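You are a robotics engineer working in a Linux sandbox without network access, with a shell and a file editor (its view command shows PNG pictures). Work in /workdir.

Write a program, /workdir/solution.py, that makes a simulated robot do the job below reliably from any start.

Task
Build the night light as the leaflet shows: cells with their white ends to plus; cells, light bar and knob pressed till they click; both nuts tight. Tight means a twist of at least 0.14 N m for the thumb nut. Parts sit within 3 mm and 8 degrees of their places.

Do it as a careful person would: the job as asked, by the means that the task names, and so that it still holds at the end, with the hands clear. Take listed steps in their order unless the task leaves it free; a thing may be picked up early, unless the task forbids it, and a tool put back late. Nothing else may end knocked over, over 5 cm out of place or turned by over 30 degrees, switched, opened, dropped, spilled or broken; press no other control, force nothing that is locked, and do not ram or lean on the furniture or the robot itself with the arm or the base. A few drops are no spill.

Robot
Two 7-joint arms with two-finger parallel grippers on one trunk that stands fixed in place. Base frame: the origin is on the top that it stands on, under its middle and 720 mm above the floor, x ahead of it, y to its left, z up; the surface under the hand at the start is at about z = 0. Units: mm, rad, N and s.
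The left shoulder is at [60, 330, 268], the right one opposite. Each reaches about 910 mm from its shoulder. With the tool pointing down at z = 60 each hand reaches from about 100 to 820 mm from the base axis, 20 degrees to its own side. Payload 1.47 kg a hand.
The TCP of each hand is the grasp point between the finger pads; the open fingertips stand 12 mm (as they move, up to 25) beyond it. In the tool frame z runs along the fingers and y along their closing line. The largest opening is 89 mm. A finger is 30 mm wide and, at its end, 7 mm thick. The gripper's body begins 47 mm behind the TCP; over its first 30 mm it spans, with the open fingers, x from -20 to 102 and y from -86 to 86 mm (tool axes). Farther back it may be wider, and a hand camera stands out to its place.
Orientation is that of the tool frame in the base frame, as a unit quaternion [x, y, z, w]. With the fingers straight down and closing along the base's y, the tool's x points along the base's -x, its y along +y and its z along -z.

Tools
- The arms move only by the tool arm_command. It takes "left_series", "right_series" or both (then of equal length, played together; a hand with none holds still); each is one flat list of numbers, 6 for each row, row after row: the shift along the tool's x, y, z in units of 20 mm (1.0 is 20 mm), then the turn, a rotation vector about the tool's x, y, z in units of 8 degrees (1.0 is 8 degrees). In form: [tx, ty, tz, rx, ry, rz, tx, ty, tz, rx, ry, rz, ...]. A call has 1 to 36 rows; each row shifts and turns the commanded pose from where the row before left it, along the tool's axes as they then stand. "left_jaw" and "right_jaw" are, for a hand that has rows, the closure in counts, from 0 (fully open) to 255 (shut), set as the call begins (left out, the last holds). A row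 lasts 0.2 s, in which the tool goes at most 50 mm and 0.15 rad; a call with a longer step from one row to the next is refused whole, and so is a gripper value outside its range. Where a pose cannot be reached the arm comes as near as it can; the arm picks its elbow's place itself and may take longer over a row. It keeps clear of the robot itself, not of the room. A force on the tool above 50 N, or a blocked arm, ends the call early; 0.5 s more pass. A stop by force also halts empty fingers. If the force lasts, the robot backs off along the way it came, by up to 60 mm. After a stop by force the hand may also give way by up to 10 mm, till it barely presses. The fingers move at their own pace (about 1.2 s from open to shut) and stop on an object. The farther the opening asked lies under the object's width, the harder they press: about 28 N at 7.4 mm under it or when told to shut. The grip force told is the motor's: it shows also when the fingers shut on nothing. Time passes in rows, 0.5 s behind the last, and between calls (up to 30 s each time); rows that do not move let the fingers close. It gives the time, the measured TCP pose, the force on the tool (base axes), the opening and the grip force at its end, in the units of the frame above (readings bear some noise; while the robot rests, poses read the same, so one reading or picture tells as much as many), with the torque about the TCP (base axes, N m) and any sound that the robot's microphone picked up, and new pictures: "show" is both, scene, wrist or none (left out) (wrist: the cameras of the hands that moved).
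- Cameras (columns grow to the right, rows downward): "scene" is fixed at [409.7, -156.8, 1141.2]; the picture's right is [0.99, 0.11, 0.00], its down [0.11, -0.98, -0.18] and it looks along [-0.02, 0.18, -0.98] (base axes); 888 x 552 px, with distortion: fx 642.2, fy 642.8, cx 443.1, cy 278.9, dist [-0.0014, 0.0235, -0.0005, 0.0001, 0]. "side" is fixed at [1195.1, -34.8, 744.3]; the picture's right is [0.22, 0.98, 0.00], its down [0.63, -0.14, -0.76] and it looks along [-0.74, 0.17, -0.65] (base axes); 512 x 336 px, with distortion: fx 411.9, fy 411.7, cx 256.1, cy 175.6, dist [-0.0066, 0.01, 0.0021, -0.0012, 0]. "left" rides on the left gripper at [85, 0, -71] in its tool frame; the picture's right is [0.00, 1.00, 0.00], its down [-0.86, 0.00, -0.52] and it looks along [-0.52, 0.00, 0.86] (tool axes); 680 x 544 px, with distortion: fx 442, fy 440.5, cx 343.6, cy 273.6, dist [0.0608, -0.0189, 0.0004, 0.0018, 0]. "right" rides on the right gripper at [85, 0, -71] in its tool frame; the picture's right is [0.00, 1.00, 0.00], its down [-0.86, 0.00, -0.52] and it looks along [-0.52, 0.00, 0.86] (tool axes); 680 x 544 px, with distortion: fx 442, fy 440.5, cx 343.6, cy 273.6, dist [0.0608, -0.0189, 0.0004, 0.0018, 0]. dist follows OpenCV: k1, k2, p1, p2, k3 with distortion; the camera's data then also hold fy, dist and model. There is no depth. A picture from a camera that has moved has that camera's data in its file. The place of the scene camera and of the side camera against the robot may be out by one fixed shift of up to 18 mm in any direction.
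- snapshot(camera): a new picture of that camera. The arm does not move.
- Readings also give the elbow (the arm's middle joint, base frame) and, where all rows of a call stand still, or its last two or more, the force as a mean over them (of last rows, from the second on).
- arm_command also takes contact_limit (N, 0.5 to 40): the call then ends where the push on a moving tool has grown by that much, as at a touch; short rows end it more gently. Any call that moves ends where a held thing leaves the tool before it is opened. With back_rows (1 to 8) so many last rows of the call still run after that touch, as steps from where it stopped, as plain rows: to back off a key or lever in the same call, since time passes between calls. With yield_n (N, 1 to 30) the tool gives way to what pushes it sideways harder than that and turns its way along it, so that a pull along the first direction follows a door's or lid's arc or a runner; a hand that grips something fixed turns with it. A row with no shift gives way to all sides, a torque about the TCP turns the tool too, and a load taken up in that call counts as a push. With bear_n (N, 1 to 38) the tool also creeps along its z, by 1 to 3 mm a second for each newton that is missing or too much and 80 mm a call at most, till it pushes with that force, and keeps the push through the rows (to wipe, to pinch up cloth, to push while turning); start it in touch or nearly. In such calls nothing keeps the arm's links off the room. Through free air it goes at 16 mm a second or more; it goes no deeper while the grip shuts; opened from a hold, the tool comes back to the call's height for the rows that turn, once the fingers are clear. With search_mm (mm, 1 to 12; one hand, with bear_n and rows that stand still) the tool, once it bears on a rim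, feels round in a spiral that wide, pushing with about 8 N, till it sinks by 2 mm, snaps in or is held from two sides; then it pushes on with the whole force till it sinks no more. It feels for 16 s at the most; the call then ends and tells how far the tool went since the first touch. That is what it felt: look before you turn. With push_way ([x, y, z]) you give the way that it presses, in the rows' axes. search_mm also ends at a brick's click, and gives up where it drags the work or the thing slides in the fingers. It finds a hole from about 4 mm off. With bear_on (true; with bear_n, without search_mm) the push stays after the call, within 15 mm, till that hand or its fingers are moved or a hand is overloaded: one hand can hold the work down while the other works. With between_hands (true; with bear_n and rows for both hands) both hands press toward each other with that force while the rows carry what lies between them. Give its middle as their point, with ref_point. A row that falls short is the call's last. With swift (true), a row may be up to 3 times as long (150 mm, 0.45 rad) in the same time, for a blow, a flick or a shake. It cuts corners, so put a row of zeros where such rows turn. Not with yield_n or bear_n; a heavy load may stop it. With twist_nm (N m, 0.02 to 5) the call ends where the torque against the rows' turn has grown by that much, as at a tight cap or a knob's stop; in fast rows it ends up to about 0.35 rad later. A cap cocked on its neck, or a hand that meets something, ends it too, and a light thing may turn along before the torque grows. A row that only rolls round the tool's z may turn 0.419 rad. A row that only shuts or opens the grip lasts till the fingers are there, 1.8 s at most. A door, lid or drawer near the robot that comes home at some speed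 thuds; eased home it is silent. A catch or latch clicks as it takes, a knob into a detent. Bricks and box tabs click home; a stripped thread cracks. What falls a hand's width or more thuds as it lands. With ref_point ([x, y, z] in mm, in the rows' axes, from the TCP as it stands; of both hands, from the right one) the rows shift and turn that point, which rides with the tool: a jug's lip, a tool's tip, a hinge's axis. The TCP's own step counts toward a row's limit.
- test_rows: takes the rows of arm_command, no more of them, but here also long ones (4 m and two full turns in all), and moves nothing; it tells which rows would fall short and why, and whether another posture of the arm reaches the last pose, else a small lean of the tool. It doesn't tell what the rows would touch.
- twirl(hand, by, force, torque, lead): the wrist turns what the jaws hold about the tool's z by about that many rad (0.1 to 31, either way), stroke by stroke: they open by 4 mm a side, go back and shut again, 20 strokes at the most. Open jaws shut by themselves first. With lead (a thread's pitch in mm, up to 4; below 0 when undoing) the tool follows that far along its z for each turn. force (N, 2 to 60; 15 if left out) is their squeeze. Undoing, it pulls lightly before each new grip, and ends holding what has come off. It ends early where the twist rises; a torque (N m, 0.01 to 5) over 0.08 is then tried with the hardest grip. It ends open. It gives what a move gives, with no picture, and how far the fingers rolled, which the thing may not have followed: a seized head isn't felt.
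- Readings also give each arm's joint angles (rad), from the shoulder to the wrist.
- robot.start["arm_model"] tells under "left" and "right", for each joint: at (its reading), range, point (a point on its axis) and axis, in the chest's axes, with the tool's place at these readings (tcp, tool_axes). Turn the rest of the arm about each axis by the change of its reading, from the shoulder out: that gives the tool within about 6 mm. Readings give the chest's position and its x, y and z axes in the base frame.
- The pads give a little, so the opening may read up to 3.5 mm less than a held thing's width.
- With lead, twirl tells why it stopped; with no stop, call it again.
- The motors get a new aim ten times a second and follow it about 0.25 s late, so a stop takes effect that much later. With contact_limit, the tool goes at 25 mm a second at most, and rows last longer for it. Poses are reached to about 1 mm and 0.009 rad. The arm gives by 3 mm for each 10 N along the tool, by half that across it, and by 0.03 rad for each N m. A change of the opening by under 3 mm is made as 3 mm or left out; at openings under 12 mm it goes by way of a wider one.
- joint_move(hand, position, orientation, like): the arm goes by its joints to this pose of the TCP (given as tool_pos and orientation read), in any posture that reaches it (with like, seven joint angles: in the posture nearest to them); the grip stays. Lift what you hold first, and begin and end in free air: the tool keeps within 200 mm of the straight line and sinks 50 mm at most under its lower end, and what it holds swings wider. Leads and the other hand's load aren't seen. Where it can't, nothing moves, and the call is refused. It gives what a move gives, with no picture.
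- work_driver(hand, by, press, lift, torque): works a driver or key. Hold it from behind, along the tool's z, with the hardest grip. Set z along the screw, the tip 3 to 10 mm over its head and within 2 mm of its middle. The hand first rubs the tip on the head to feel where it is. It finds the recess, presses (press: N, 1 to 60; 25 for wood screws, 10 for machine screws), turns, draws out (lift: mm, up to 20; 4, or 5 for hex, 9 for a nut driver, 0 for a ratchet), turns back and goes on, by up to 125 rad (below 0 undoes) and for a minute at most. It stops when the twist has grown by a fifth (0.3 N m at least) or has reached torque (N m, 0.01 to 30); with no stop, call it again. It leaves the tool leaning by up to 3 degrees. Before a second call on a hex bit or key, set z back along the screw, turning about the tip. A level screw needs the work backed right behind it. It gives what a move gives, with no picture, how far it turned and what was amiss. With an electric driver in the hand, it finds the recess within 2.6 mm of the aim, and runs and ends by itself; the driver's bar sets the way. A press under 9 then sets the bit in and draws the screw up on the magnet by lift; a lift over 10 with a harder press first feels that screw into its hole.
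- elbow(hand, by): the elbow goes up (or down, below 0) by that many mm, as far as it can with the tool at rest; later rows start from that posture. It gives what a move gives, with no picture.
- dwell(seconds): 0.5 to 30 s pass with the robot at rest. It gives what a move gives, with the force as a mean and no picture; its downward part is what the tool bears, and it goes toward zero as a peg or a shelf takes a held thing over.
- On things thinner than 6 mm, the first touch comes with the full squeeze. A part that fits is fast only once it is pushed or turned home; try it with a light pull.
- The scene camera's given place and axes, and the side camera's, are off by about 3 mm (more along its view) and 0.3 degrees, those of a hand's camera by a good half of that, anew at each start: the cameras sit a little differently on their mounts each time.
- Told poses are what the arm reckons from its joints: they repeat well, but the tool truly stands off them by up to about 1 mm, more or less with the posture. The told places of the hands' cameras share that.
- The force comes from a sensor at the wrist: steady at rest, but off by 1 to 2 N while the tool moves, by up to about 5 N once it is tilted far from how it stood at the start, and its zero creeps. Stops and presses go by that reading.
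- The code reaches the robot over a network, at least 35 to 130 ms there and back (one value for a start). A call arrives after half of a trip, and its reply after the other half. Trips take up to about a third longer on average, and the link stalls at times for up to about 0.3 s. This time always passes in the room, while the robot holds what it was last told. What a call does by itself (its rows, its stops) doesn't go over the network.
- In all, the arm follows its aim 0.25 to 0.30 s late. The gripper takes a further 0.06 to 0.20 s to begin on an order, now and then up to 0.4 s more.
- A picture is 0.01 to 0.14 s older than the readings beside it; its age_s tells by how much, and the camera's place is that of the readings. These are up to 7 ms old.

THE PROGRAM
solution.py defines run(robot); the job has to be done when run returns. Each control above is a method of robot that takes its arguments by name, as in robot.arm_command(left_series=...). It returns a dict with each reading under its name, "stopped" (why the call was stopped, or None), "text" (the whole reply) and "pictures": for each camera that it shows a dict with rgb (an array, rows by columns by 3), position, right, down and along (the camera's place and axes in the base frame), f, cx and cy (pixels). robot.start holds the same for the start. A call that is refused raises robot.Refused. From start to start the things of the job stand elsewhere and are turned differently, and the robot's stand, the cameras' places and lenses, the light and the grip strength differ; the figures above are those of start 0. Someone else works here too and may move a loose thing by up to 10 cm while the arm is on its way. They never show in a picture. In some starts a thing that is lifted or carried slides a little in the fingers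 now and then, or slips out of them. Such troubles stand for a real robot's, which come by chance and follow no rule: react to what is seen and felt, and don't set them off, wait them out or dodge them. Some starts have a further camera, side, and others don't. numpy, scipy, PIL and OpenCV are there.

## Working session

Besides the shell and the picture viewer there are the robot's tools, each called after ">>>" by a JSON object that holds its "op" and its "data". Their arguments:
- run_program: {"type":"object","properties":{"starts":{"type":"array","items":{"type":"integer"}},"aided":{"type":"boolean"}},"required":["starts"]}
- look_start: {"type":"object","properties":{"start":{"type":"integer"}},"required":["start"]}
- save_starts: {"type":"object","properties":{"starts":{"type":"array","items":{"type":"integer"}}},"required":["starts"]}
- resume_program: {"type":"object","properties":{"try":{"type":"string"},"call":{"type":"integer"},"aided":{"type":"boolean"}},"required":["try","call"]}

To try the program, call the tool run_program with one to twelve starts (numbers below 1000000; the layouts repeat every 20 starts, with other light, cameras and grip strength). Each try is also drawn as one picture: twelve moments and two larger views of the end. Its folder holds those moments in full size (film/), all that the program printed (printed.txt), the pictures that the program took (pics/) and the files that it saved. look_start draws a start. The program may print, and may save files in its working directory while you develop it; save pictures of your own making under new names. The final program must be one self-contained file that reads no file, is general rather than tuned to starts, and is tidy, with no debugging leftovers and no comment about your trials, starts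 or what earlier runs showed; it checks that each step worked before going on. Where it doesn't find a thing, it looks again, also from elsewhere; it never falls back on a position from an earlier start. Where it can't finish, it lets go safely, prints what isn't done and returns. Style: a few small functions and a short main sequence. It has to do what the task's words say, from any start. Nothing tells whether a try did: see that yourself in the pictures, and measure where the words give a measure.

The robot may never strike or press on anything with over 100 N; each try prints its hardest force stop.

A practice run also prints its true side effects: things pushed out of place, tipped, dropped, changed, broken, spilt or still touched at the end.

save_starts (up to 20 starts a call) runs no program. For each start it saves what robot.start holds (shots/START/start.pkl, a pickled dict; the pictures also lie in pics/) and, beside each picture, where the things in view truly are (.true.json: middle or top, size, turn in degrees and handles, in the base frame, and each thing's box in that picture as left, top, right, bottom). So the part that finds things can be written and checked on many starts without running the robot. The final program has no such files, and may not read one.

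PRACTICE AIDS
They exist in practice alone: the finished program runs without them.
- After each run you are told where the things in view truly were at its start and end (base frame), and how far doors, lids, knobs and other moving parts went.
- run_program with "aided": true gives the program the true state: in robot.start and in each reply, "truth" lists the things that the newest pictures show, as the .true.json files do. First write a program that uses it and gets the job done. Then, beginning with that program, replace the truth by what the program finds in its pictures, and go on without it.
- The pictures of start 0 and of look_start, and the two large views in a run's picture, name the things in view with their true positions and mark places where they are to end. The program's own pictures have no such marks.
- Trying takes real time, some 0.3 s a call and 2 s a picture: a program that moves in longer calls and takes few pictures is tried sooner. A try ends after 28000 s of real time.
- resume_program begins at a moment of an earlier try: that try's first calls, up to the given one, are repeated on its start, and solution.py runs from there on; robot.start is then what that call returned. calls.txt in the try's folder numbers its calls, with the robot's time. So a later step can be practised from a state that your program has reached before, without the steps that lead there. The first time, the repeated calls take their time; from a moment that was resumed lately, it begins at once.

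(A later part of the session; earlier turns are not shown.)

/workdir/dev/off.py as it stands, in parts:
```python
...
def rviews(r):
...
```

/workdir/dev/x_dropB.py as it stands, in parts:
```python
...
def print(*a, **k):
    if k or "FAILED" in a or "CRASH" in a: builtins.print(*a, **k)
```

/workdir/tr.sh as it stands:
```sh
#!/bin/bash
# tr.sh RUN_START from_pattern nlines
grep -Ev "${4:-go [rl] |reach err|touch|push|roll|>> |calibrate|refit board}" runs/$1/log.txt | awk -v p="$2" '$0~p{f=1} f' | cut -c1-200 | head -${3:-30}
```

>>> {"op": "run_program", "data": {"starts": [163,164,166,169,170,172,173,174,175,176,177,178], "aided": true}}

```text
start 163: the program ran to its end; ended at 1197 s after 626 calls; force stops 0; side effects: none; picture: runs/029_start163/film.png
truly, at the start (base frame, mm): slotted cover middle [343.0, 81.0, 29.0], turned 45.0 degrees; forest panel middle [626.0, 88.0, 38.0], turned 45.0 degrees; mountain panel middle [566.0, 148.0, 52.0], turned 45.0 degrees; sun panel middle [505.0, 210.0, 68.0], turned 45.0 degrees; battery cell middle [177.0, -214.0, 7.0], turned 84.0 degrees; battery cell middle [161.0, -85.0, 17.0], turned -24.0 degrees; light bar middle [311.0, -249.0, 20.0], turned -137.0 degrees; thumb nut middle [209.0, -131.0, 29.0], turned 45.0 degrees; thumb nut middle [255.0, -85.0, 29.0], turned 45.0 degrees; dimmer knob middle [496.0, -132.0, 18.0], turned -64.0 degrees; night light leaflet middle [255.0, 277.0, 133.0], turned 42.0 degrees; night light kit board middle [417.0, 7.0, 14.0], turned 45.0 degrees; night light base middle [438.0, -14.0, 39.0], turned 45.0 degrees
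truly, at the end (base frame, mm): slotted cover middle [427.0, 2.0, 39.0], turned 43.0 degrees; forest panel middle [437.0, -10.0, 77.0], turned 43.0 degrees; mountain panel middle [427.0, 2.0, 91.0], turned 43.0 degrees; sun panel middle [417.0, 12.0, 108.0], turned 43.0 degrees; battery cell middle [404.0, -19.0, 31.0], turned 44.0 degrees; battery cell middle [447.0, 21.0, 31.0], turned 43.0 degrees; light bar middle [426.0, 1.0, 40.0], turned 43.0 degrees; thumb nut middle [488.0, 59.0, 65.0], turned 75.0 degrees; thumb nut middle [365.0, -56.0, 65.0], turned 47.0 degrees; dimmer knob middle [459.0, -34.0, 31.0], turned -80.0 degrees; night light leaflet middle [255.0, 277.0, 133.0], turned 42.0 degrees
the light bar slipped out of the fingers

start 164: the program ran to its end; ended at 1190 s after 633 calls; force stops 0; side effects: none; picture: runs/029_start164/film.png
truly, at the start (base frame, mm): slotted cover middle [347.0, 105.0, 29.0], turned -138.0 degrees; forest panel middle [626.0, 88.0, 38.0], turned 45.0 degrees; mountain panel middle [566.0, 148.0, 52.0], turned 45.0 degrees; sun panel middle [505.0, 210.0, 68.0], turned 45.0 degrees; battery cell middle [167.0, -295.0, 7.0], turned 137.0 degrees; battery cell middle [167.0, -179.0, 14.0], turned -131.0 degrees; light bar middle [373.0, -149.0, 18.0], turned -57.0 degrees; thumb nut middle [209.0, -131.0, 29.0], turned 45.0 degrees; thumb nut middle [255.0, -85.0, 29.0], turned 45.0 degrees; dimmer knob middle [246.0, 17.0, 18.0], turned 43.0 degrees; night light leaflet middle [271.0, 297.0, 133.0], turned 46.0 degrees; night light kit board middle [417.0, 7.0, 14.0], turned 45.0 degrees; night light base middle [438.0, -14.0, 39.0], turned 45.0 degrees
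truly, at the end (base frame, mm): slotted cover middle [428.0, 1.0, 39.0], turned -136.0 degrees; forest panel middle [439.0, -9.0, 77.0], turned 44.0 degrees; mountain panel middle [428.0, 2.0, 91.0], turned 44.0 degrees; sun panel middle [417.0, 12.0, 108.0], turned 44.0 degrees; battery cell middle [406.0, -19.0, 31.0], turned 45.0 degrees; battery cell middle [448.0, 22.0, 31.0], turned 44.0 degrees; light bar middle [427.0, 2.0, 40.0], turned 44.0 degrees; thumb nut middle [487.0, 60.0, 65.0], turned 73.0 degrees; thumb nut middle [367.0, -57.0, 65.0], turned 46.0 degrees; dimmer knob middle [461.0, -33.0, 31.0], turned 52.0 degrees; night light leaflet middle [271.0, 297.0, 133.0], turned 46.0 degrees

start 166: the program ran to its end; ended at 1448 s after 785 calls; force stops 0; side effects: none; picture: runs/029_start166/film.png
truly, at the start (base frame, mm): slotted cover middle [385.0, 100.0, 29.0], turned 90.0 degrees; forest panel middle [580.0, 305.0, 38.0], turned 90.0 degrees; mountain panel middle [495.0, 305.0, 52.0], turned 90.0 degrees; sun panel middle [408.0, 305.0, 68.0], turned 90.0 degrees; battery cell middle [529.0, -153.0, 17.0], turned 86.0 degrees; battery cell middle [612.0, -181.0, 17.0], turned 10.0 degrees; light bar middle [590.0, -105.0, 20.0], turned 90.0 degrees; thumb nut middle [440.0, -145.0, 29.0], turned 90.0 degrees; thumb nut middle [440.0, -80.0, 29.0], turned 90.0 degrees; dimmer knob middle [440.0, -211.0, 8.0], turned -132.0 degrees; night light base middle [520.0, 100.0, 39.0], turned 90.0 degrees; night light kit board middle [490.0, 100.0, 14.0], turned 90.0 degrees; night light leaflet middle [196.0, 67.0, 133.0], turned 88.0 degrees
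truly, at the end (base frame, mm): slotted cover middle [486.0, 96.0, 39.0], turned 81.0 degrees; forest panel middle [501.0, 94.0, 77.0], turned 81.0 degrees; mountain panel middle [486.0, 96.0, 91.0], turned 81.0 degrees; sun panel middle [471.0, 98.0, 108.0], turned 81.0 degrees; battery cell middle [491.0, 125.0, 31.0], turned 81.0 degrees; battery cell middle [482.0, 67.0, 31.0], turned 81.0 degrees; light bar middle [486.0, 96.0, 40.0], turned 81.0 degrees; thumb nut middle [499.0, 179.0, 65.0], turned -172.0 degrees; thumb nut middle [473.0, 13.0, 65.0], turned 79.0 degrees; dimmer knob middle [534.0, 89.0, 31.0], turned -62.0 degrees
the cell slipped out of the fingers
the light bar slipped out of the fingers
the base is not where it was
the cover is not where it was
the thumb nut slipped out of the fingers

start 169: the program ran to its end; ended at 1460 s after 761 calls; force stops 0; side effects: none; picture: runs/029_start169/film.png
truly, at the start (base frame, mm): slotted cover middle [385.0, 0.0, 29.0], turned 90.0 degrees; forest panel middle [580.0, 205.0, 38.0], turned 90.0 degrees; mountain panel middle [495.0, 205.0, 52.0], turned 90.0 degrees; sun panel middle [408.0, 205.0, 68.0], turned 90.0 degrees; battery cell middle [479.0, -324.0, 7.0], turned -148.0 degrees; battery cell middle [381.0, -307.0, 15.0], turned 98.0 degrees; light bar middle [627.0, -160.0, 17.0], turned -78.0 degrees; thumb nut middle [440.0, -245.0, 29.0], turned 90.0 degrees; thumb nut middle [440.0, -180.0, 29.0], turned 90.0 degrees; dimmer knob middle [567.0, -272.0, 18.0], turned 157.0 degrees; night light leaflet middle [204.0, 33.0, 133.0], turned 87.0 degrees; night light kit board middle [490.0, 0.0, 14.0], turned 90.0 degrees; night light base middle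 [520.0, 0.0, 39.0], turned 90.0 degrees
truly, at the end (base frame, mm): slotted cover middle [499.0, 3.0, 39.0], turned 89.0 degrees; forest panel middle [514.0, 3.0, 77.0], turned 89.0 degrees; mountain panel middle [499.0, 3.0, 91.0], turned 89.0 degrees; sun panel middle [484.0, 3.0, 108.0], turned 89.0 degrees; battery cell middle [498.0, -28.0, 31.0], turned 89.0 degrees; battery cell middle [499.0, 31.0, 31.0], turned 89.0 degrees; light bar middle [499.0, 2.0, 40.0], turned 89.0 degrees; thumb nut middle [497.0, -81.0, 65.0], turned 97.0 degrees; thumb nut middle [500.0, 86.0, 65.0], turned 118.0 degrees; dimmer knob middle [547.0, 1.0, 31.0], turned 93.0 degrees
the light bar is not where it was
the light bar is not where it was
the light bar is not where it was
the light bar is not where it was

start 170: the program ran to its end; ended at 1199 s after 623 calls; force stops 0; side effects: none; picture: runs/029_start170/film.png
truly, at the start (base frame, mm): slotted cover middle [540.0, -64.0, 29.0], turned -126.0 degrees; forest panel middle [661.0, 124.0, 38.0], turned 45.0 degrees; mountain panel middle [601.0, 184.0, 52.0], turned 45.0 degrees; sun panel middle [540.0, 245.0, 68.0], turned 45.0 degrees; battery cell middle [256.0, -174.0, 17.0], turned 23.0 degrees; battery cell middle [323.0, 188.0, 7.0], turned 70.0 degrees; light bar middle [442.0, -169.0, 17.0], turned 145.0 degrees; thumb nut middle [244.0, -95.0, 29.0], turned 45.0 degrees; thumb nut middle [290.0, -49.0, 29.0], turned 45.0 degrees; dimmer knob middle [375.0, 34.0, 18.0], turned -96.0 degrees; night light kit board middle [453.0, 42.0, 14.0], turned 45.0 degrees; night light base middle [474.0, 21.0, 39.0], turned 45.0 degrees; night light leaflet middle [213.0, 234.0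, 133.0], turned 47.0 degrees
truly, at the end (base frame, mm): slotted cover middle [459.0, 33.0, 39.0], turned -136.0 degrees; forest panel middle [470.0, 22.0, 77.0], turned 44.0 degrees; mountain panel middle [459.0, 33.0, 91.0], turned 44.0 degrees; sun panel middle [449.0, 44.0, 108.0], turned 44.0 degrees; battery cell middle [480.0, 53.0, 31.0], turned 44.0 degrees; battery cell middle [437.0, 12.0, 31.0], turned 44.0 degrees; light bar middle [459.0, 33.0, 40.0], turned -136.0 degrees; thumb nut middle [519.0, 91.0, 65.0], turned 39.0 degrees; thumb nut middle [398.0, -26.0, 65.0], turned 34.0 degrees; dimmer knob middle [492.0, -2.0, 31.0], turned 96.0 degrees; night light leaflet middle [213.0, 234.0, 133.0], turned 47.0 degrees
the cell slipped out of the fingers

start 172: the program ran to its end; ended at 1372 s after 762 calls; force stops 0; side effects: none; picture: runs/029_start172/film.png
truly, at the start (base frame, mm): slotted cover middle [385.0, 100.0, 29.0], turned 90.0 degrees; forest panel middle [580.0, 305.0, 38.0], turned 90.0 degrees; mountain panel middle [495.0, 305.0, 52.0], turned 90.0 degrees; sun panel middle [408.0, 305.0, 68.0], turned 90.0 degrees; battery cell middle [473.0, -215.0, 7.0], turned -174.0 degrees; battery cell middle [691.0, -139.0, 7.0], turned -91.0 degrees; light bar middle [653.0, 120.0, 12.0], turned 54.0 degrees; thumb nut middle [440.0, -145.0, 29.0], turned 90.0 degrees; thumb nut middle [440.0, -80.0, 29.0], turned 90.0 degrees; dimmer knob middle [349.0, -108.0, 18.0], turned 125.0 degrees; night light base middle [520.0, 100.0, 39.0], turned 90.0 degrees; night light kit board middle [490.0, 100.0, 14.0], turned 90.0 degrees; night light leaflet middle [204.0, 47.0, 133.0], turned 89.0 degrees
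truly, at the end (base frame, mm): slotted cover middle [496.0, 101.0, 39.0], turned 89.0 degrees; forest panel middle [511.0, 101.0, 77.0], turned 89.0 degrees; mountain panel middle [496.0, 101.0, 91.0], turned 89.0 degrees; sun panel middle [481.0, 102.0, 108.0], turned 89.0 degrees; battery cell middle [497.0, 131.0, 31.0], turned 89.0 degrees; battery cell middle [496.0, 72.0, 31.0], turned 88.0 degrees; light bar middle [496.0, 102.0, 40.0], turned -91.0 degrees; thumb nut middle [498.0, 186.0, 65.0], turned 130.0 degrees; thumb nut middle [494.0, 18.0, 65.0], turned 109.0 degrees; dimmer knob middle [544.0, 100.0, 31.0], turned -178.0 degrees
the cell is not where it was
the forest panel does not go in

start 173: the program ran to its end; ended at 1185 s after 617 calls; force stops 0; side effects: none; picture: runs/029_start173/film.png
truly, at the start (base frame, mm): slotted cover middle [343.0, 81.0, 29.0], turned 45.0 degrees; forest panel middle [626.0, 88.0, 38.0], turned 45.0 degrees; mountain panel middle [566.0, 148.0, 52.0], turned 45.0 degrees; sun panel middle [505.0, 210.0, 68.0], turned 45.0 degrees; battery cell middle [161.0, -218.0, 7.0], turned 79.0 degrees; battery cell middle [317.0, -152.0, 17.0], turned 2.0 degrees; light bar middle [506.0, -129.0, 12.0], turned 85.0 degrees; thumb nut middle [209.0, -131.0, 29.0], turned 45.0 degrees; thumb nut middle [255.0, -85.0, 29.0], turned 45.0 degrees; dimmer knob middle [313.0, -288.0, 18.0], turned -42.0 degrees; night light leaflet middle [218.0, 236.0, 133.0], turned 51.0 degrees; night light base middle [438.0, -14.0, 39.0], turned 45.0 degrees; night light kit board middle [417.0, 7.0, 14.0], turned 45.0 degrees
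truly, at the end (base frame, mm): slotted cover middle [424.0, 3.0, 39.0], turned 44.0 degrees; forest panel middle [435.0, -8.0, 77.0], turned 45.0 degrees; mountain panel middle [424.0, 3.0, 91.0], turned 44.0 degrees; sun panel middle [414.0, 13.0, 108.0], turned 44.0 degrees; battery cell middle [402.0, -19.0, 31.0], turned 45.0 degrees; battery cell middle [445.0, 22.0, 31.0], turned 44.0 degrees; light bar middle [424.0, 2.0, 40.0], turned -136.0 degrees; thumb nut middle [484.0, 61.0, 65.0], turned 71.0 degrees; thumb nut middle [364.0, -57.0, 65.0], turned 61.0 degrees; dimmer knob middle [457.0, -32.0, 31.0], turned 78.0 degrees; night light leaflet middle [218.0, 236.0, 133.0], turned 51.0 degrees
the cell slipped out of the fingers

start 174: the program ran to its end; ended at 1389 s after 758 calls; force stops 0; side effects: none; picture: runs/029_start174/film.png
truly, at the start (base frame, mm): slotted cover middle [331.0, 57.0, 29.0], turned 63.0 degrees; forest panel middle [626.0, 88.0, 38.0], turned 45.0 degrees; mountain panel middle [566.0, 148.0, 52.0], turned 45.0 degrees; sun panel middle [505.0, 210.0, 68.0], turned 45.0 degrees; battery cell middle [183.0, -212.0, 12.0], turned 25.0 degrees; battery cell middle [148.0, -199.0, 7.0], turned -4.0 degrees; light bar middle [396.0, -183.0, 17.0], turned -63.0 degrees; thumb nut middle [209.0, -131.0, 29.0], turned 45.0 degrees; thumb nut middle [255.0, -85.0, 29.0], turned 45.0 degrees; dimmer knob middle [101.0, -63.0, 11.0], turned -136.0 degrees; night light kit board middle [417.0, 7.0, 14.0], turned 45.0 degrees; night light base middle [438.0, -14.0, 39.0], turned 45.0 degrees; night light leaflet middle [294.0, 316.0, 133.0], turned 51.0 degrees
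truly, at the end (base frame, mm): slotted cover middle [427.0, 1.0, 39.0], turned 43.0 degrees; forest panel middle [437.0, -10.0, 77.0], turned 43.0 degrees; mountain panel middle [427.0, 1.0, 91.0], turned 43.0 degrees; sun panel middle [417.0, 12.0, 108.0], turned 43.0 degrees; battery cell middle [447.0, 21.0, 31.0], turned 44.0 degrees; battery cell middle [405.0, -20.0, 31.0], turned 43.0 degrees; light bar middle [426.0, 1.0, 40.0], turned 44.0 degrees; thumb nut middle [487.0, 59.0, 65.0], turned 76.0 degrees; thumb nut middle [365.0, -57.0, 65.0], turned 68.0 degrees; dimmer knob middle [459.0, -34.0, 31.0], turned -112.0 degrees; night light leaflet middle [294.0, 316.0, 133.0], turned 51.0 degrees
the arm found no way

start 175: the program ran to its end; ended at 1457 s after 803 calls; force stops 0; side effects: none; picture: runs/029_start175/film.png
truly, at the start (base frame, mm): slotted cover middle [356.0, 98.0, 29.0], turned 75.0 degrees; forest panel middle [626.0, 88.0, 38.0], turned 45.0 degrees; mountain panel middle [566.0, 148.0, 52.0], turned 45.0 degrees; sun panel middle [505.0, 210.0, 68.0], turned 45.0 degrees; battery cell middle [200.0, -216.0, 14.0], turned -149.0 degrees; battery cell middle [441.0, -225.0, 12.0], turned -25.0 degrees; light bar middle [282.0, -294.0, 7.0], turned -44.0 degrees; thumb nut middle [209.0, -131.0, 29.0], turned 45.0 degrees; thumb nut middle [255.0, -85.0, 29.0], turned 45.0 degrees; dimmer knob middle [209.0, 38.0, 13.0], turned -39.0 degrees; night light base middle [438.0, -14.0, 39.0], turned 45.0 degrees; night light kit board middle [417.0, 7.0, 14.0], turned 45.0 degrees; night light leaflet middle [218.0, 235.0, 133.0], turned 46.0 degrees
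truly, at the end (base frame, mm): slotted cover middle [423.0, 3.0, 39.0], turned 46.0 degrees; forest panel middle [434.0, -8.0, 77.0], turned 46.0 degrees; mountain panel middle [422.0, 2.0, 91.0], turned 46.0 degrees; sun panel middle [412.0, 13.0, 108.0], turned 46.0 degrees; battery cell middle [442.0, 23.0, 31.0], turned 47.0 degrees; battery cell middle [401.0, -19.0, 31.0], turned 46.0 degrees; light bar middle [422.0, 2.0, 40.0], turned -133.0 degrees; thumb nut middle [480.0, 63.0, 65.0], turned 77.0 degrees; thumb nut middle [364.0, -59.0, 65.0], turned 23.0 degrees; dimmer knob middle [457.0, -31.0, 31.0], turned 34.0 degrees; night light leaflet middle [218.0, 235.0, 133.0], turned 46.0 degrees

start 176: the program ran to its end; ended at 1165 s after 575 calls; force stops 0; side effects: none; picture: runs/029_start176/film.png
truly, at the start (base frame, mm): slotted cover middle [325.0, 99.0, 29.0], turned -126.0 degrees; forest panel middle [661.0, 124.0, 38.0], turned 45.0 degrees; mountain panel middle [601.0, 184.0, 52.0], turned 45.0 degrees; sun panel middle [540.0, 245.0, 68.0], turned 45.0 degrees; battery cell middle [193.0, -170.0, 7.0], turned -106.0 degrees; battery cell middle [610.0, 95.0, 17.0], turned -48.0 degrees; light bar middle [342.0, -199.0, 20.0], turned -112.0 degrees; thumb nut middle [244.0, -95.0, 29.0], turned 45.0 degrees; thumb nut middle [290.0, -49.0, 29.0], turned 45.0 degrees; dimmer knob middle [276.0, -122.0, 18.0], turned 124.0 degrees; night light leaflet middle [279.0, 298.0, 133.0], turned 46.0 degrees; night light kit board middle [453.0, 42.0, 14.0], turned 45.0 degrees; night light base middle [474.0, 21.0, 39.0], turned 45.0 degrees
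truly, at the end (base frame, mm): slotted cover middle [457.0, 35.0, 39.0], turned -135.0 degrees; forest panel middle [468.0, 24.0, 77.0], turned 45.0 degrees; mountain panel middle [457.0, 35.0, 91.0], turned 45.0 degrees; sun panel middle [447.0, 46.0, 108.0], turned 45.0 degrees; battery cell middle [436.0, 14.0, 31.0], turned 44.0 degrees; battery cell middle [478.0, 55.0, 31.0], turned 44.0 degrees; light bar middle [457.0, 35.0, 40.0], turned 45.0 degrees; thumb nut middle [398.0, -24.0, 65.0], turned 65.0 degrees; thumb nut middle [517.0, 94.0, 65.0], turned 81.0 degrees; dimmer knob middle [491.0, 1.0, 31.0], turned -55.0 degrees; night light leaflet middle [279.0, 298.0, 133.0], turned 46.0 degrees

start 177: the program ran to its end; ended at 1177 s after 641 calls; force stops 0; side effects: none; picture: runs/029_start177/film.png
truly, at the start (base frame, mm): slotted cover middle [337.0, 61.0, 29.0], turned -148.0 degrees; forest panel middle [626.0, 88.0, 38.0], turned 45.0 degrees; mountain panel middle [566.0, 148.0, 52.0], turned 45.0 degrees; sun panel middle [505.0, 210.0, 68.0], turned 45.0 degrees; battery cell middle [215.0, -311.0, 7.0], turned -3.0 degrees; battery cell middle [462.0, -157.0, 17.0], turned 135.0 degrees; light bar middle [417.0, -225.0, 12.0], turned 80.0 degrees; thumb nut middle [209.0, -131.0, 29.0], turned 45.0 degrees; thumb nut middle [255.0, -85.0, 29.0], turned 45.0 degrees; dimmer knob middle [277.0, -152.0, 18.0], turned 64.0 degrees; night light leaflet middle [272.0, 295.0, 133.0], turned 42.0 degrees; night light kit board middle [417.0, 7.0, 14.0], turned 45.0 degrees; night light base middle [438.0, -14.0, 39.0], turned 45.0 degrees
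truly, at the end (base frame, mm): slotted cover middle [422.0, 1.0, 39.0], turned -136.0 degrees; forest panel middle [432.0, -10.0, 77.0], turned 44.0 degrees; mountain panel middle [422.0, 1.0, 91.0], turned 44.0 degrees; sun panel middle [412.0, 12.0, 108.0], turned 44.0 degrees; battery cell middle [400.0, -20.0, 31.0], turned 43.0 degrees; battery cell middle [442.0, 21.0, 31.0], turned 44.0 degrees; light bar middle [422.0, 1.0, 40.0], turned 44.0 degrees; thumb nut middle [482.0, 59.0, 65.0], turned 72.0 degrees; thumb nut middle [361.0, -58.0, 65.0], turned 29.0 degrees; dimmer knob middle [455.0, -34.0, 31.0], turned -27.0 degrees; night light leaflet middle [272.0, 295.0, 133.0], turned 42.0 degrees

start 178: the program ran to its end; ended at 1339 s after 701 calls; force stops 0; side effects: none; picture: runs/029_start178/film.png
truly, at the start (base frame, mm): slotted cover middle [385.0, 100.0, 29.0], turned 90.0 degrees; forest panel middle [580.0, 305.0, 38.0], turned 90.0 degrees; mountain panel middle [495.0, 305.0, 52.0], turned 90.0 degrees; sun panel middle [409.0, 305.0, 68.0], turned 90.0 degrees; battery cell middle [508.0, -222.0, 12.0], turned -92.0 degrees; battery cell middle [568.0, -135.0, 17.0], turned -137.0 degrees; light bar middle [669.0, 111.0, 12.0], turned 113.0 degrees; thumb nut middle [440.0, -145.0, 29.0], turned 90.0 degrees; thumb nut middle [440.0, -80.0, 29.0], turned 90.0 degrees; dimmer knob middle [663.0, -4.0, 8.0], turned 106.0 degrees; night light base middle [520.0, 100.0, 39.0], turned 90.0 degrees; night light kit board middle [490.0, 100.0, 14.0], turned 90.0 degrees; night light leaflet middle [166.0, 7.0, 133.0], turned 92.0 degrees
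truly, at the end (base frame, mm): slotted cover middle [503.0, 103.0, 39.0], turned 90.0 degrees; forest panel middle [518.0, 102.0, 77.0], turned 89.0 degrees; mountain panel middle [503.0, 103.0, 91.0], turned 89.0 degrees; sun panel middle [488.0, 103.0, 108.0], turned 90.0 degrees; battery cell middle [502.0, 73.0, 31.0], turned 90.0 degrees; battery cell middle [503.0, 132.0, 31.0], turned 89.0 degrees; light bar middle [502.0, 103.0, 40.0], turned 89.0 degrees; thumb nut middle [503.0, 187.0, 65.0], turned 115.0 degrees; thumb nut middle [502.0, 19.0, 65.0], turned 91.0 degrees; dimmer knob middle [550.0, 103.0, 31.0], turned 122.0 degrees
```

```bash
cd /workdir; grep -c "" solution.py; grep -n "next_part" src/*.py; for s in 163 164 166 169 170 172 173 174 175 176 177 178; do echo "== $s"; grep -E "TROUBLE|REFUSED|CRASH|END" runs/029_start$s/log.txt | cut -c1-220; done
```

```text
1556
src/e_bench.py:155:    def next_part(self, kind):
src/f_steps.py:416:    thing, fastened, bench.setbacks = bench.next_part(kind), False, 0
== 163
#131 241s !!! TROUBLE the light bar slipped out of the fingers 
#626 1197s END real 2204 cpu 64
== 164
#633 1190s END real 2169 cpu 65
== 166
#111 205s !!! TROUBLE the cell slipped out of the fingers 
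#182 322s !!! TROUBLE the light bar slipped out of the fingers 
#239 436s !!! TROUBLE the base is not where it was 
#307 552s !!! TROUBLE the cover is not where it was 
#491 921s !!! TROUBLE the thumb nut slipped out of the fingers 
#785 1448s END real 2329 cpu 102
== 169
#143 256s !!! TROUBLE the light bar is not where it was 
#183 335s !!! TROUBLE the light bar is not where it was 
#222 401s !!! TROUBLE the light bar is not where it was 
#265 484s !!! TROUBLE the light bar is not where it was 
#761 1460s END real 2377 cpu 79
== 170
#91 175s !!! TROUBLE the cell slipped out of the fingers 
#623 1199s END real 2213 cpu 71
== 172
#33 83s !!! TROUBLE the cell is not where it was 
#653 1197s !!! TROUBLE the forest panel does not go in 
#762 1372s END real 2444 cpu 70
== 173
#57 122s !!! TROUBLE the cell slipped out of the fingers 
#617 1185s END real 2160 cpu 67
== 174
#539 1024s REFUSED joint_move it found no way there; nothing moved
#539 1024s !!! TROUBLE the arm found no way 
#758 1389s END real 2319 cpu 85
== 175
#803 1457s END real 2535 cpu 117
== 176
#575 1165s END real 2171 cpu 60
== 177
#641 1177s END real 2134 cpu 70
== 178
#701 1339s END real 2215 cpu 99
```

```bash
cd /workdir; ./tr.sh 029_start169 "plan light bar" 40
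```

```text
#126 227s plan light bar direct inf 
#126 227s plan light bar passing 5.4 right gap 49 grip [55.0 4.6 -8.1] z [0.00 -0.25 0.97] tool z [-0.15 -0.03 -0.99]
#132 238s picked light bar last look 0.92 [629.2 -159.4 21.2] yaw -78.3 lean 156.7 in tool [-55.4 0.0 15.7] gap 36.8 F [-0.2 0.1 0.8]
#143 256s !!! TROUBLE the light bar is not where it was 
#156 277s released
#162 289s   refit light bar n2 0.83 [630.2 -159.1 21.7] yaw 100.9 lean 158.4 | d [2.2 0.9 4.7] yaw -78 tilt 22
#162 289s   refit base n2 0.66 [518.9 2.3 38.5] yaw 89.9 lean 0.0 | d [-0.1 0.3 -0.5] yaw 90 tilt 0
#166 304s   refit base n2 0.63 [518.9 2.4 39.0] yaw 90.0 lean 0.0 | d [-0.1 0.4 -0.0] yaw 90 tilt 0
#166 304s   refit light bar n2 0.87 [630.0 -159.2 23.1] yaw 101.5 lean 157.4 | d [2.0 0.8 6.1] yaw -78 tilt 22
#166 304s seat? light bar inf miss [129.1 -161.5 -17.3]
#166 304s plan light bar direct inf 
#166 304s plan light bar passing 5.4 right gap 49 grip [-55.0 -4.6 -8.1] z [-0.00 0.25 0.97] tool z [-0.14 -0.03 -0.99]
#173 318s picked light bar last look 0.69 [630.3 -156.7 22.6] yaw 101.6 lean 157.3 in tool [-55.2 0.0 15.9] gap 36.5 F [-0.1 0.2 0.1]
#183 335s !!! TROUBLE the light bar is not where it was 
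#196 355s released
#202 367s   refit light bar n2 0.82 [631.1 -158.6 22.0] yaw -78.8 lean 157.7 | d [2.1 0.4 5.0] yaw -78 tilt 22
#202 367s   refit base n2 0.72 [518.9 2.1 38.4] yaw 90.0 lean 0.0 | d [-0.1 0.1 -0.6] yaw 90 tilt 0
#206 374s   refit base n2 0.69 [518.6 3.2 39.2] yaw 90.2 lean 0.0 | d [-0.4 1.2 0.2] yaw 90 tilt 0
#206 374s   refit light bar n2 0.88 [631.1 -158.1 22.4] yaw -78.3 lean 157.7 | d [2.1 0.9 5.4] yaw -78 tilt 22
#206 374s seat? light bar inf miss [130.5 -161.2 -18.2]
#206 374s plan light bar direct inf 
#206 374s plan light bar passing 6.9 right gap 49 grip [-55.0 -4.6 -8.1] z [0.00 0.25 0.97] tool z [-0.14 -0.03 -0.99]
#212 384s picked light bar last look 0.88 [631.2 -158.6 22.3] yaw -78.3 lean 157.7 in tool [54.4 0.0 16.2] gap 36.5 F [0.2 -0.2 0.2]
#222 401s !!! TROUBLE the light bar is not where it was 
#235 423s released
#241 436s   refit light bar n2 0.84 [631.2 -159.0 21.8] yaw -79.1 lean 158.3 | d [2.2 -0.0 4.8] yaw -78 tilt 22
#241 436s   refit base n2 0.65 [518.8 2.1 38.4] yaw 90.0 lean 0.0 | d [-0.2 0.1 -0.6] yaw 90 tilt 0
#245 450s   refit base n2 0.62 [518.9 2.5 39.0] yaw 90.0 lean 0.0 | d [-0.1 0.5 -0.0] yaw 90 tilt 0
#245 450s   refit light bar n2 0.86 [631.2 -159.1 23.3] yaw -78.7 lean 157.4 | d [2.2 -0.1 6.3] yaw -78 tilt 22
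#245 450s seat? light bar inf miss [130.2 -161.6 -17.0]
#245 450s plan light bar direct inf 
#245 450s plan light bar passing 6.0 right gap 49 grip [55.0 4.6 -8.1] z [0.00 -0.25 0.97] tool z [-0.14 -0.04 -0.99]
#253 463s picked light bar last look 0.81 [632.2 -159.5 22.9] yaw -78.4 lean 157.4 in tool [-54.5 0.0 16.8] gap 36.5 F [0.2 0.0 0.6]
#265 484s !!! TROUBLE the light bar is not where it was 
#280 509s released
#286 518s   refit light bar n2 0.83 [634.7 -160.3 21.5] yaw 101.3 lean 149.4 | d [3.7 -0.3 4.5] yaw -78 tilt 22
#286 518s   refit base n2 0.76 [518.9 2.4 38.7] yaw 90.0 lean 0.0 | d [-0.1 0.4 -0.3] yaw 90 tilt 0
#290 524s   refit base n2 0.64 [519.1 2.5 38.8] yaw 90.0 lean 0.0 | d [0.1 0.5 -0.2] yaw 90 tilt 0
#290 524s   refit light bar n2 0.86 [631.5 -159.6 17.1] yaw -78.2 lean 22.0 | d [0.5 0.4 0.1] yaw -78 tilt 22
#290 524s seat? light bar inf miss [130.3 -162.1 -23.1]
```

```bash
cd /workdir; grep -nE "search light bar|refit light bar" runs/029_start169/log.txt | head -5 | cut -c1-200; cat dev/fake.py | head -80; cat dev/r9.py; cat dev/off.py
```

```text
16:#14 27s search light bar 0.77 [629.4 -158.6 18.8] yaw -78.0 lean 178.5 | d [2.4 1.4 1.8] yaw -78 tilt 22
25:#19 58s   refit light bar n2 0.81 [628.5 -160.1 21.7] yaw -78.1 lean 157.4 | d [1.5 -0.1 4.7] yaw -78 tilt 22
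120:#126 227s   refit light bar n2 0.90 [629.0 -159.8 21.3] yaw -78.2 lean 156.6 | d [2.0 0.2 4.3] yaw -78 tilt 22
140:#162 289s   refit light bar n2 0.83 [630.2 -159.1 21.7] yaw 100.9 lean 158.4 | d [2.2 0.9 4.7] yaw -78 tilt 22
146:#166 304s   refit light bar n2 0.87 [630.0 -159.2 23.1] yaw 101.5 lean 157.4 | d [2.0 0.8 6.1] yaw -78 tilt 22
"""kinematic dry run of the planner on true layouts"""
from off import *
import pickle
KN={'board':BOARD,'leaflet':LEAFLET,'light base':BASE,'cover':COVER,'bar':BAR,'cell':CELL,'knob':KNOB,'nut':NUT,**{k.name:k for k in PANELS}}
def true_things(s):
    out=[]
    for t in truths(s):
        k=[v for n,v in KN.items() if n in t['name']][0]; yaw=np.radians(t['yaw']); F=pose(turn=(0,0,yaw))
        if k is BAR and t['tilt']>20: F=F@pose(turn=(np.radians(t['tilt']),0,0))
        if k is KNOB and t['tilt']>20: F=F@pose(turn=(np.radians(t['tilt']),0,0))
        if not any(o.kind is k and norm(o.middle-t['centre'])<5 for o in out): out.append(Thing(k,moved(F,t['centre']-apply(F,k.middle))))
    return out
class Rb:
    def __init__(s,n): s.start=pickle.load(open(f'/workdir/shots/{n%20}/start.pkl','rb'))
def swing(a,q,g): a.joints=q; a.tool=a.aim=g; N[0]+=1
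def move(a,g,*x,**k):
    q=a.solve(g,a.joints)
    if q is not None: a.joints=q
    a.tool=a.aim=g
N=[0]; Arm.swing=swing; Arm.move=move
def look(a):
    class V: frame=a.tool@CAMERA
    return V
Arm.grip=lambda a,g:setattr(a,"gap",g); Arm.look=look; Arm.calibrate=lambda a,v:None
def bench_for(s):
    b=Bench(Rb(s))
    for a in b.arms: a.move(raised(a.tool,380-a.tool[2,3]))
    b.survey(); b.things.pop(); b.things+=true_things(s); b.base=(b.loose(BASE) or [None])[0]; b.board=(b.loose(BOARD) or [0])[0]; return b
def bench_at(r,call):
    s=int(r.split('start')[1]); b=Bench(Rb(s))
    for a in b.arms: a.move(raised(a.tool,380-a.tool[2,3]))
    b.survey(); b.park(); V=pickle.load(open(rundir(r)+'/views.pkl','rb')); d=[v for v in V if v['call']>call][0]
    b.things=[Thing(KINDS[n],F) for n,F in d['things'] if n in KINDS]; b.base=[t for t in b.things if t.kind.name=='base'][0]; b.board=b.loose(BOARD)[0]; return b
def show(p,t): return f"{p.cost:.1f} "+(f"{p.arm.side[0]} gap {p.gap:.0f} at {p.grip[:3,3].round()} z {p.grip[:3,2].round(2)} world {(t.frame@p.take_turn@p.grip)[:3,2].round(2)}" if p.arm else '')
if __name__=='__main__':
  for s in map(int,sys.argv[1:]):
    b=bench_for(s); out=[]; t0=time.time()
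    if not b.base: continue
    b.look_at(b.base,b.look_at(b.base,[]))
    for kind,place in STEPS:
        try:
            anchor=b.base; th=max(b.loose(kind),key=lambda t:t.middle[2]); b.look_at(th,b.look_at(th,[]))
            if kind in (KNOB,NUT): th.frame=levelled(th.frame,kind.middle,2)
            for _ in range(2):
                H=HANDLING[kind]; plan,det=plan_grip(b,th,H.grips,anchor.frame@pose(place)),plan_grip(b,th,H.grips+H.spare); direct=plan.cost<det.cost+5
                if not direct: plan=det
                if not plan.arm: raise Trouble('no grip')
                arm=plan.arm; T=th.frame@plan.take_turn@plan.grip
                arm.gap=plan.gap; b.travel(arm,T@pose((0,0,-45))); arm.gap=plan.width; arm.held=th; arm.grasp=inv(plan.grip); b.things.remove(th); arm.move(T@pose((0,0,-50)))
                out.append(f"{kind.name[:3]}{'' if direct else '>'}:{arm.side[0]}{plan.cost:.0f}"+(f"({plan.gap:.0f}/{plan.grip[0,3]:.0f}/{180-np.degrees(lean_of(T)):.0f})" if plan.cost>2.5 else ''))
                if direct: break
                G=free_spot(b,arm); b.travel(arm,raised(G,35)); F=G@arm.grasp; out.append(f'[lean {np.degrees(lean_of(F)):.0f}]'); arm.held=None; arm.move(G@pose((0,0,-55)))
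                th=Thing(kind,pose((*apply(F,kind.middle)[:2],10),(0,0,np.arctan2(F[1,0],F[0,0])))); b.things.append(th)
            G=anchor.frame@pose(place)@plan.put_turn@plan.grip
            b.travel(arm,raised(G,HANDLING[kind].entry+14)); arm.held=None; arm.move(raised(G,60))
        except Trouble as e: out.append(f'{kind.name[:3]}:**{e}**'); b.things.remove(th) if th in b.things else 0
        for a in b.arms: a.held=None
        th=Thing(kind,anchor.frame@pose(place)); b.things.append(th); b.build_in(th)
    print(s,' '.join(out),f'{time.time()-t0:.0f}s',N[0],flush=True); N[0]=0
from off import *
# r9.py kind cols RUN:call ... : overlays round a kind, pose from the following view
name,cols=sys.argv[1],int(sys.argv[2]); ims=[]
for a in sys.argv[3:]:
    r,calls=a.split(':'); vs=rviews(r)
    for c in map(int,calls.split(',')):
        i=int(np.argmin([abs(v.call-c) for v in vs])); v=vs[i]; T=vs[min(i+1,len(vs)-1)].things
        t=min([t for t in T+v.hand[1:] if name in t.kind.name],key=lambda t:norm(v.project(t.middle)[0]-(340,270)))
        ims.append(crop(v,t,T,t.kind.radius*1.4+15,1400//cols,1.1)); cv2.putText(ims[-1],f"{r[9:]}#{v.call}",(2,12),0,.45,(0,0,255))
sheet_of(ims,cols)
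"""offline helpers: load the program's pieces and the saved pictures"""
import sys,json,glob,re,time,os
sys.path.insert(0,'/workdir')
exec(compile(''.join(open(f).read() for f in sorted(glob.glob('/workdir/src/*.py'))),'all','exec'),globals())
from mont import mont
CAM=np.eye(4); s_=0.517; c_=np.sqrt(1-s_**2)
CAM[:3,:3]=np.column_stack([(0,1,0),(-c_,0,-s_),(-s_,0,c_)]); CAM[:3,3]=(85,0,-70.5)
def rundir(r): return glob.glob(f'/workdir/runs/{r:03d}_*')[0] if isinstance(r,int) else '/workdir/runs/'+r
def pic(r,name):
    d=rundir(r); j=json.load(open(f'{d}/pics/{name}.json')); j['rgb']=cv2.imread(f'{d}/pics/{name}.png')[:,:,::-1].copy(); return j
def mkview(r,name,gap=89,shift=(0,0,0)):
    j=pic(r,name); F=np.eye(4); F[:3,:3]=Rotation.from_matrix(np.column_stack([j['right'],j['down'],j['along']])).as_matrix(); F[:3,3]=j['position']
    tool=F@inv(CAM); v=View(j,moved(F,tool[:3,:3]@shift),[Thing(hand_kind(gap),tool)]); v.name=name; v.tool=tool; return v
def shots(s):
    tags=[l.split('[')[0][5:].strip() for l in open(f'/workdir/runs/008_start{s}/printed.txt') if l.startswith('SHOT')]
    p=sorted(f.split('/')[-1][:-4] for f in glob.glob(f'/workdir/runs/008_start{s}/pics/*.png') if not f.split('/')[-1].startswith('000'))
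    return list(zip(tags,p))
def truths(s):
    out={}
    for f in glob.glob(f'/workdir/shots/{s%20}/pics/*.true.json')+glob.glob(f'/workdir/shots/{s%20+20}/pics/*.true.json'):
        for t in json.load(open(f))['things']: out[(t['name'],tuple(t['centre']))]=t
    return list(out.values())
def draw(v,things,sc=1.5,gain=1.0,only=None):
    im=cv2.undistort(v.rgb[:,:,::-1],v.lens,v.distortion); im=cv2.convertScaleAbs(cv2.resize(im,None,fx=sc,fy=sc,interpolation=cv2.INTER_CUBIC),alpha=gain)
    for t in (only or things):
        i,p,n=outline(v,t,[o for o in list(things)+list(v.hand) if o is not t])
        for q in (v.project(p)[0]+.5)*sc-.5: cv2.circle(im,(int(round(q[0]*8)),int(round(q[1]*8))),6,(255,0,255),-1,cv2.LINE_AA,3)
    return im
def yawd(F): return np.degrees(np.arctan2(F[1,0],F[0,0]))
def tilt_of(F): return np.degrees(np.arccos(np.clip(F[2,2],-1,1)))
STARTS=(41,42,45,46,48,50,51,54,55,57)
def calib(r,names):
    vs=[View(pic(r,n),CAM.copy(),[]) for n in names]
    F,s=fit(OPEN_FINGERS,np.eye(4),stiffness((3,3,3),(1e-5,)*3),vs,[],(5,4,3,2,1,.6))
    return -F[:3,3],s
def load(s):
    r=f'008_start{s}'; sh=shots(s); cal={c:calib(r,[p for t,p in sh[:6] if c in p]) for c in ('left','right')}
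    return [(t,mkview(r,p,shift=cal[p[4:]][0])) for t,p in sh],cal
import pickle
KINDS={k.name:k for k in (BOARD,LEAFLET,BASE,COVER,BAR,CELL,KNOB,NUT,*PANELS,TABLE,STAND,UNSEEN,BERTH)}
KINDS['base/c']=COVERED_BASE
def rviews(r):
    out=[]
    names=sorted((f.split('/')[-1][:-4] for f in glob.glob(rundir(r)+'/pics/*.png') if '/000_' not in f),key=lambda n:int(n.split('_')[0]))
    for d,name in zip(pickle.load(open(rundir(r)+'/views.pkl','rb')),names):
        hand=[Thing(hand_kind(round(d['gap'])),d['tool'])]+([Thing(KINDS[d['held'][0]],d['tool']@d['held'][1])] if d['held'] else [])
        v=View(pic(r,name),d['frame'],hand); v.d=d; v.call=d['call']; v.things=[Thing(COVERED_BASE if n=='base' and not any(m in ('cell','light bar') for m,_ in d['things']) else KINDS[n],F) for n,F in d['things'] if n in KINDS and n!='unseen']; out.append(v)
    for v in out:
        w=[w for w in out if w.d['side']==v.d['side']]
        if len(w)>2 and w.index(v)<2: v.frame=v.d['tool']@inv(w[-1].d['tool'])@w[-1].frame
    return out
def sheet_of(ims,cols,name='v/a.png'):
    h=max(i.shape[0] for i in ims); w=max(i.shape[1] for i in ims); ims=[cv2.copyMakeBorder(i,0,h-i.shape[0],0,w-i.shape[1],0) for i in ims]
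    ims+=[np.zeros_like(ims[0])]*(-len(ims)%cols); cv2.imwrite('/workdir/'+name,np.vstack([np.hstack(ims[i:i+cols]) for i in range(0,len(ims),cols)]))
def crop(v,t,things,r=None,size=420,gain=1.0):
    p,d=v.project(t.middle); r=(r or t.kind.radius*1.5)*v.focus/d; sc=size/(2*r)
    im=cv2.undistort(v.rgb[:,:,::-1],v.lens,v.distortion); M=np.array([[sc,0,-(p[0]-r)*sc],[0,sc,-(p[1]-r)*sc]])
    im=cv2.convertScaleAbs(cv2.warpAffine(im,M,(size,size),flags=cv2.INTER_CUBIC),alpha=gain)
    i,P,n=outline(v,t,[o for o in list(things)+list(v.hand) if o is not t])
    for q in (v.project(P)[0]-p+r)*sc: cv2.circle(im,(int(round(q[0]*8)),int(round(q[1]*8))),10,(255,0,255),-1,cv2.LINE_AA,3)
    return im
```

```bash
cd /workdir/dev; python -c "
from off import *
print([v.call for v in rviews('029_start169')][:40])"; python r9.py "light bar" 3 029_start169:17,19,124,126,288,290
```

```text
[5, 7, 12, 14, 17, 19, 22, 30, 33, 46, 48, 57, 59, 73, 75, 78, 80, 83, 92, 94, 104, 106, 120, 122, 124, 126, 129, 143, 160, 162, 164, 166, 170, 183, 200, 202, 204, 206, 209, 222]
```

View /workdir/v/a.png

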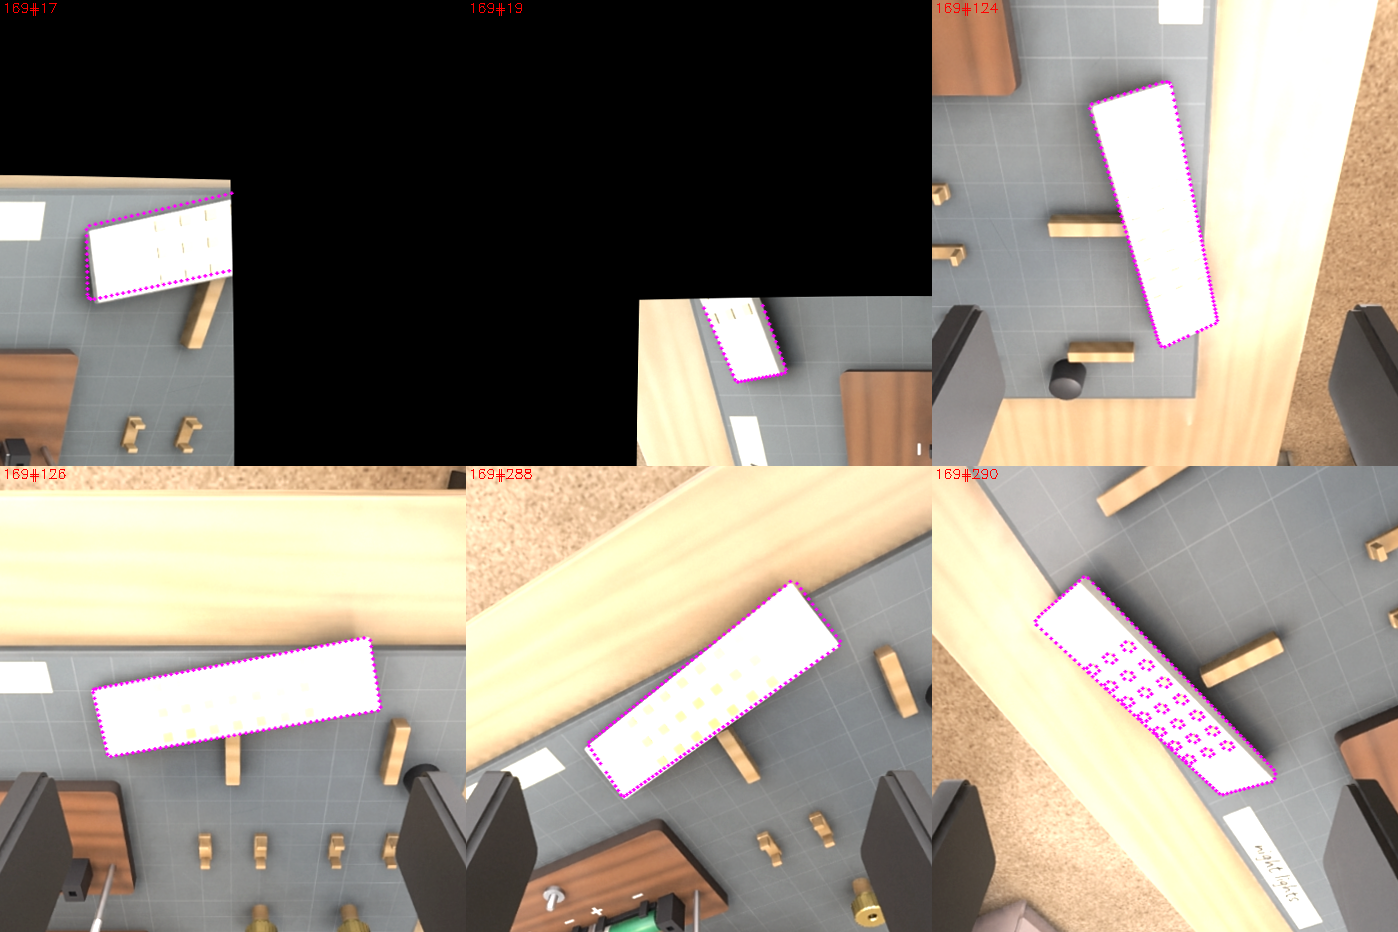

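```bash
cd /workdir/dev; grep -E "light bar" ../runs/028_start122/log.txt | cut -c1-160 | head; python -c "
from off import *
print([v.call for v in rviews('028_start122')][:40])"; cat r8.py; grep -l "light bar.*tilt 1[5-8][0-9]" ../runs/*/log.txt
```

```text
#16 264s search light bar 0.91 [392.6 -212.9 18.6] yaw 23.9 lean 169.1 | d [2.6 -0.9 1.6] yaw 24 tilt 180 (3 cpu)
[7, 9, 14, 16, 18, 20, 24, 26, 30, 33, 38, 40, 44, 46, 50, 52, 56, 58, 63, 65, 70, 72]
from off import *
# r8.py kind size gain RUN:call,call ... : plain crops round the TRUE place of a kind
name,size,gain=sys.argv[1],int(sys.argv[2]),float(sys.argv[3]); ims=[]
for a in sys.argv[4:]:
    r,calls=a.split(':'); vs=rviews(r); last=None
    for c in map(int,calls.split(',')):
        v=vs[int(np.argmin([abs(v.call-c) for v in vs]))]
        tr=[t for t in v.d['truth'] if name in t['name']]
        if not tr: continue
        t=min(tr,key=lambda t:norm(v.project(np.array(t['centre'],float))[0]-(340,270))); p,d=v.project(np.array(t['centre'],float))
        R=max(t['size'])*.9*v.focus/d; sc=size/(2*R); im=cv2.undistort(v.rgb[:,:,::-1],v.lens,v.distortion)
        im=cv2.convertScaleAbs(cv2.warpAffine(im,np.array([[sc,0,-(p[0]-R)*sc],[0,sc,-(p[1]-R)*sc]]),(size,size),flags=cv2.INTER_CUBIC),alpha=gain)
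        cv2.putText(im,f"{r[-2:]}#{v.call} t{t['tilt']}",(2,12),0,.45,(0,0,255)); ims.append(im)
sheet_of(ims,min(len(ims),1400//size))
../runs/019_start122/log.txt
../runs/028_start122/log.txt
```

```bash
cd /workdir/dev; grep -E "light bar" ../runs/019_start122/log.txt | cut -c1-160 | sed -n 1,14p; python -c "
from off import *
vs=rviews('019_start122')
print([v.call for v in vs if v.call>135][:30])"; python r8.py "bar" 460 1.0 019_start122:137,139,141,143,145,147
```

```text
#16 29s search light bar 0.69 [330.9 -254.9 19.5] yaw 167.5 lean 14.6 | d [1.9 -0.9 -0.5] yaw -11 tilt 13
#118 212s   refit light bar n2 0.88 [329.8 -254.4 19.8] yaw 168.0 lean 13.6 | d [0.8 -0.4 -0.2] yaw -11 tilt 13
#118 212s seat? light bar inf miss [-95.0 -252.8 -19.8]
#118 212s plan light bar direct 2.6 right gap 49 grip [0.0 0.0 30.1] z [0.00 -0.00 -1.00] tool z [-0.16 0.17 -0.97]
#129 232s picked light bar last look 0.88 [328.9 -254.4 19.7] yaw 167.8 lean 13.5 in tool [-0.0 -0.0 22.9] gap 36.1 F [0.0 0.3 0.0]
#135 241s !!! TROUBLE DRILL dropped light bar at [386 -189 110]
#144 256s   refit light bar n2 0.05 [381.3 -186.1 19.2] yaw 8.9 lean 14.9 | d [-8.7 25.9 2.2] yaw 24 tilt 180
#144 256s search light bar 0.42 [390.6 -211.9 13.3] yaw -156.1 lean 11.6 | d [0.6 0.1 -3.7] yaw 24 tilt 180
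#148 263s   refit light bar n2 0.41 [390.7 -212.7 11.7] yaw -156.1 lean 2.5 | d [0.7 -0.7 -5.3] yaw 24 tilt 180
#159 279s search light bar 0.41 [391.4 -212.7 13.3] yaw -156.1 lean 8.4 | d [1.4 -0.7 -3.7] yaw 24 tilt 180
#163 291s   refit light bar n2 0.42 [390.9 -211.4 12.9] yaw -155.8 lean 11.8 | d [0.9 0.6 -4.1] yaw 24 tilt 180
#175 311s search light bar 0.45 [392.2 -212.0 15.1] yaw 23.8 lean 11.4 | d [2.2 -0.0 -1.9] yaw 24 tilt 180
#180 322s   refit light bar n2 0.53 [391.2 -211.7 10.0] yaw 24.0 lean 1.4 | d [1.2 0.3 -7.0] yaw 24 tilt 180
#180 322s seat? light bar inf miss [-33.5 -209.3 -29.6]
[138, 140, 142, 144, 146, 148, 151, 153, 157, 159, 161, 163, 167, 169, 173, 175, 178, 180, 183, 187, 189, 191, 193, 196, 200, 202, 204, 206, 208, 210]
```

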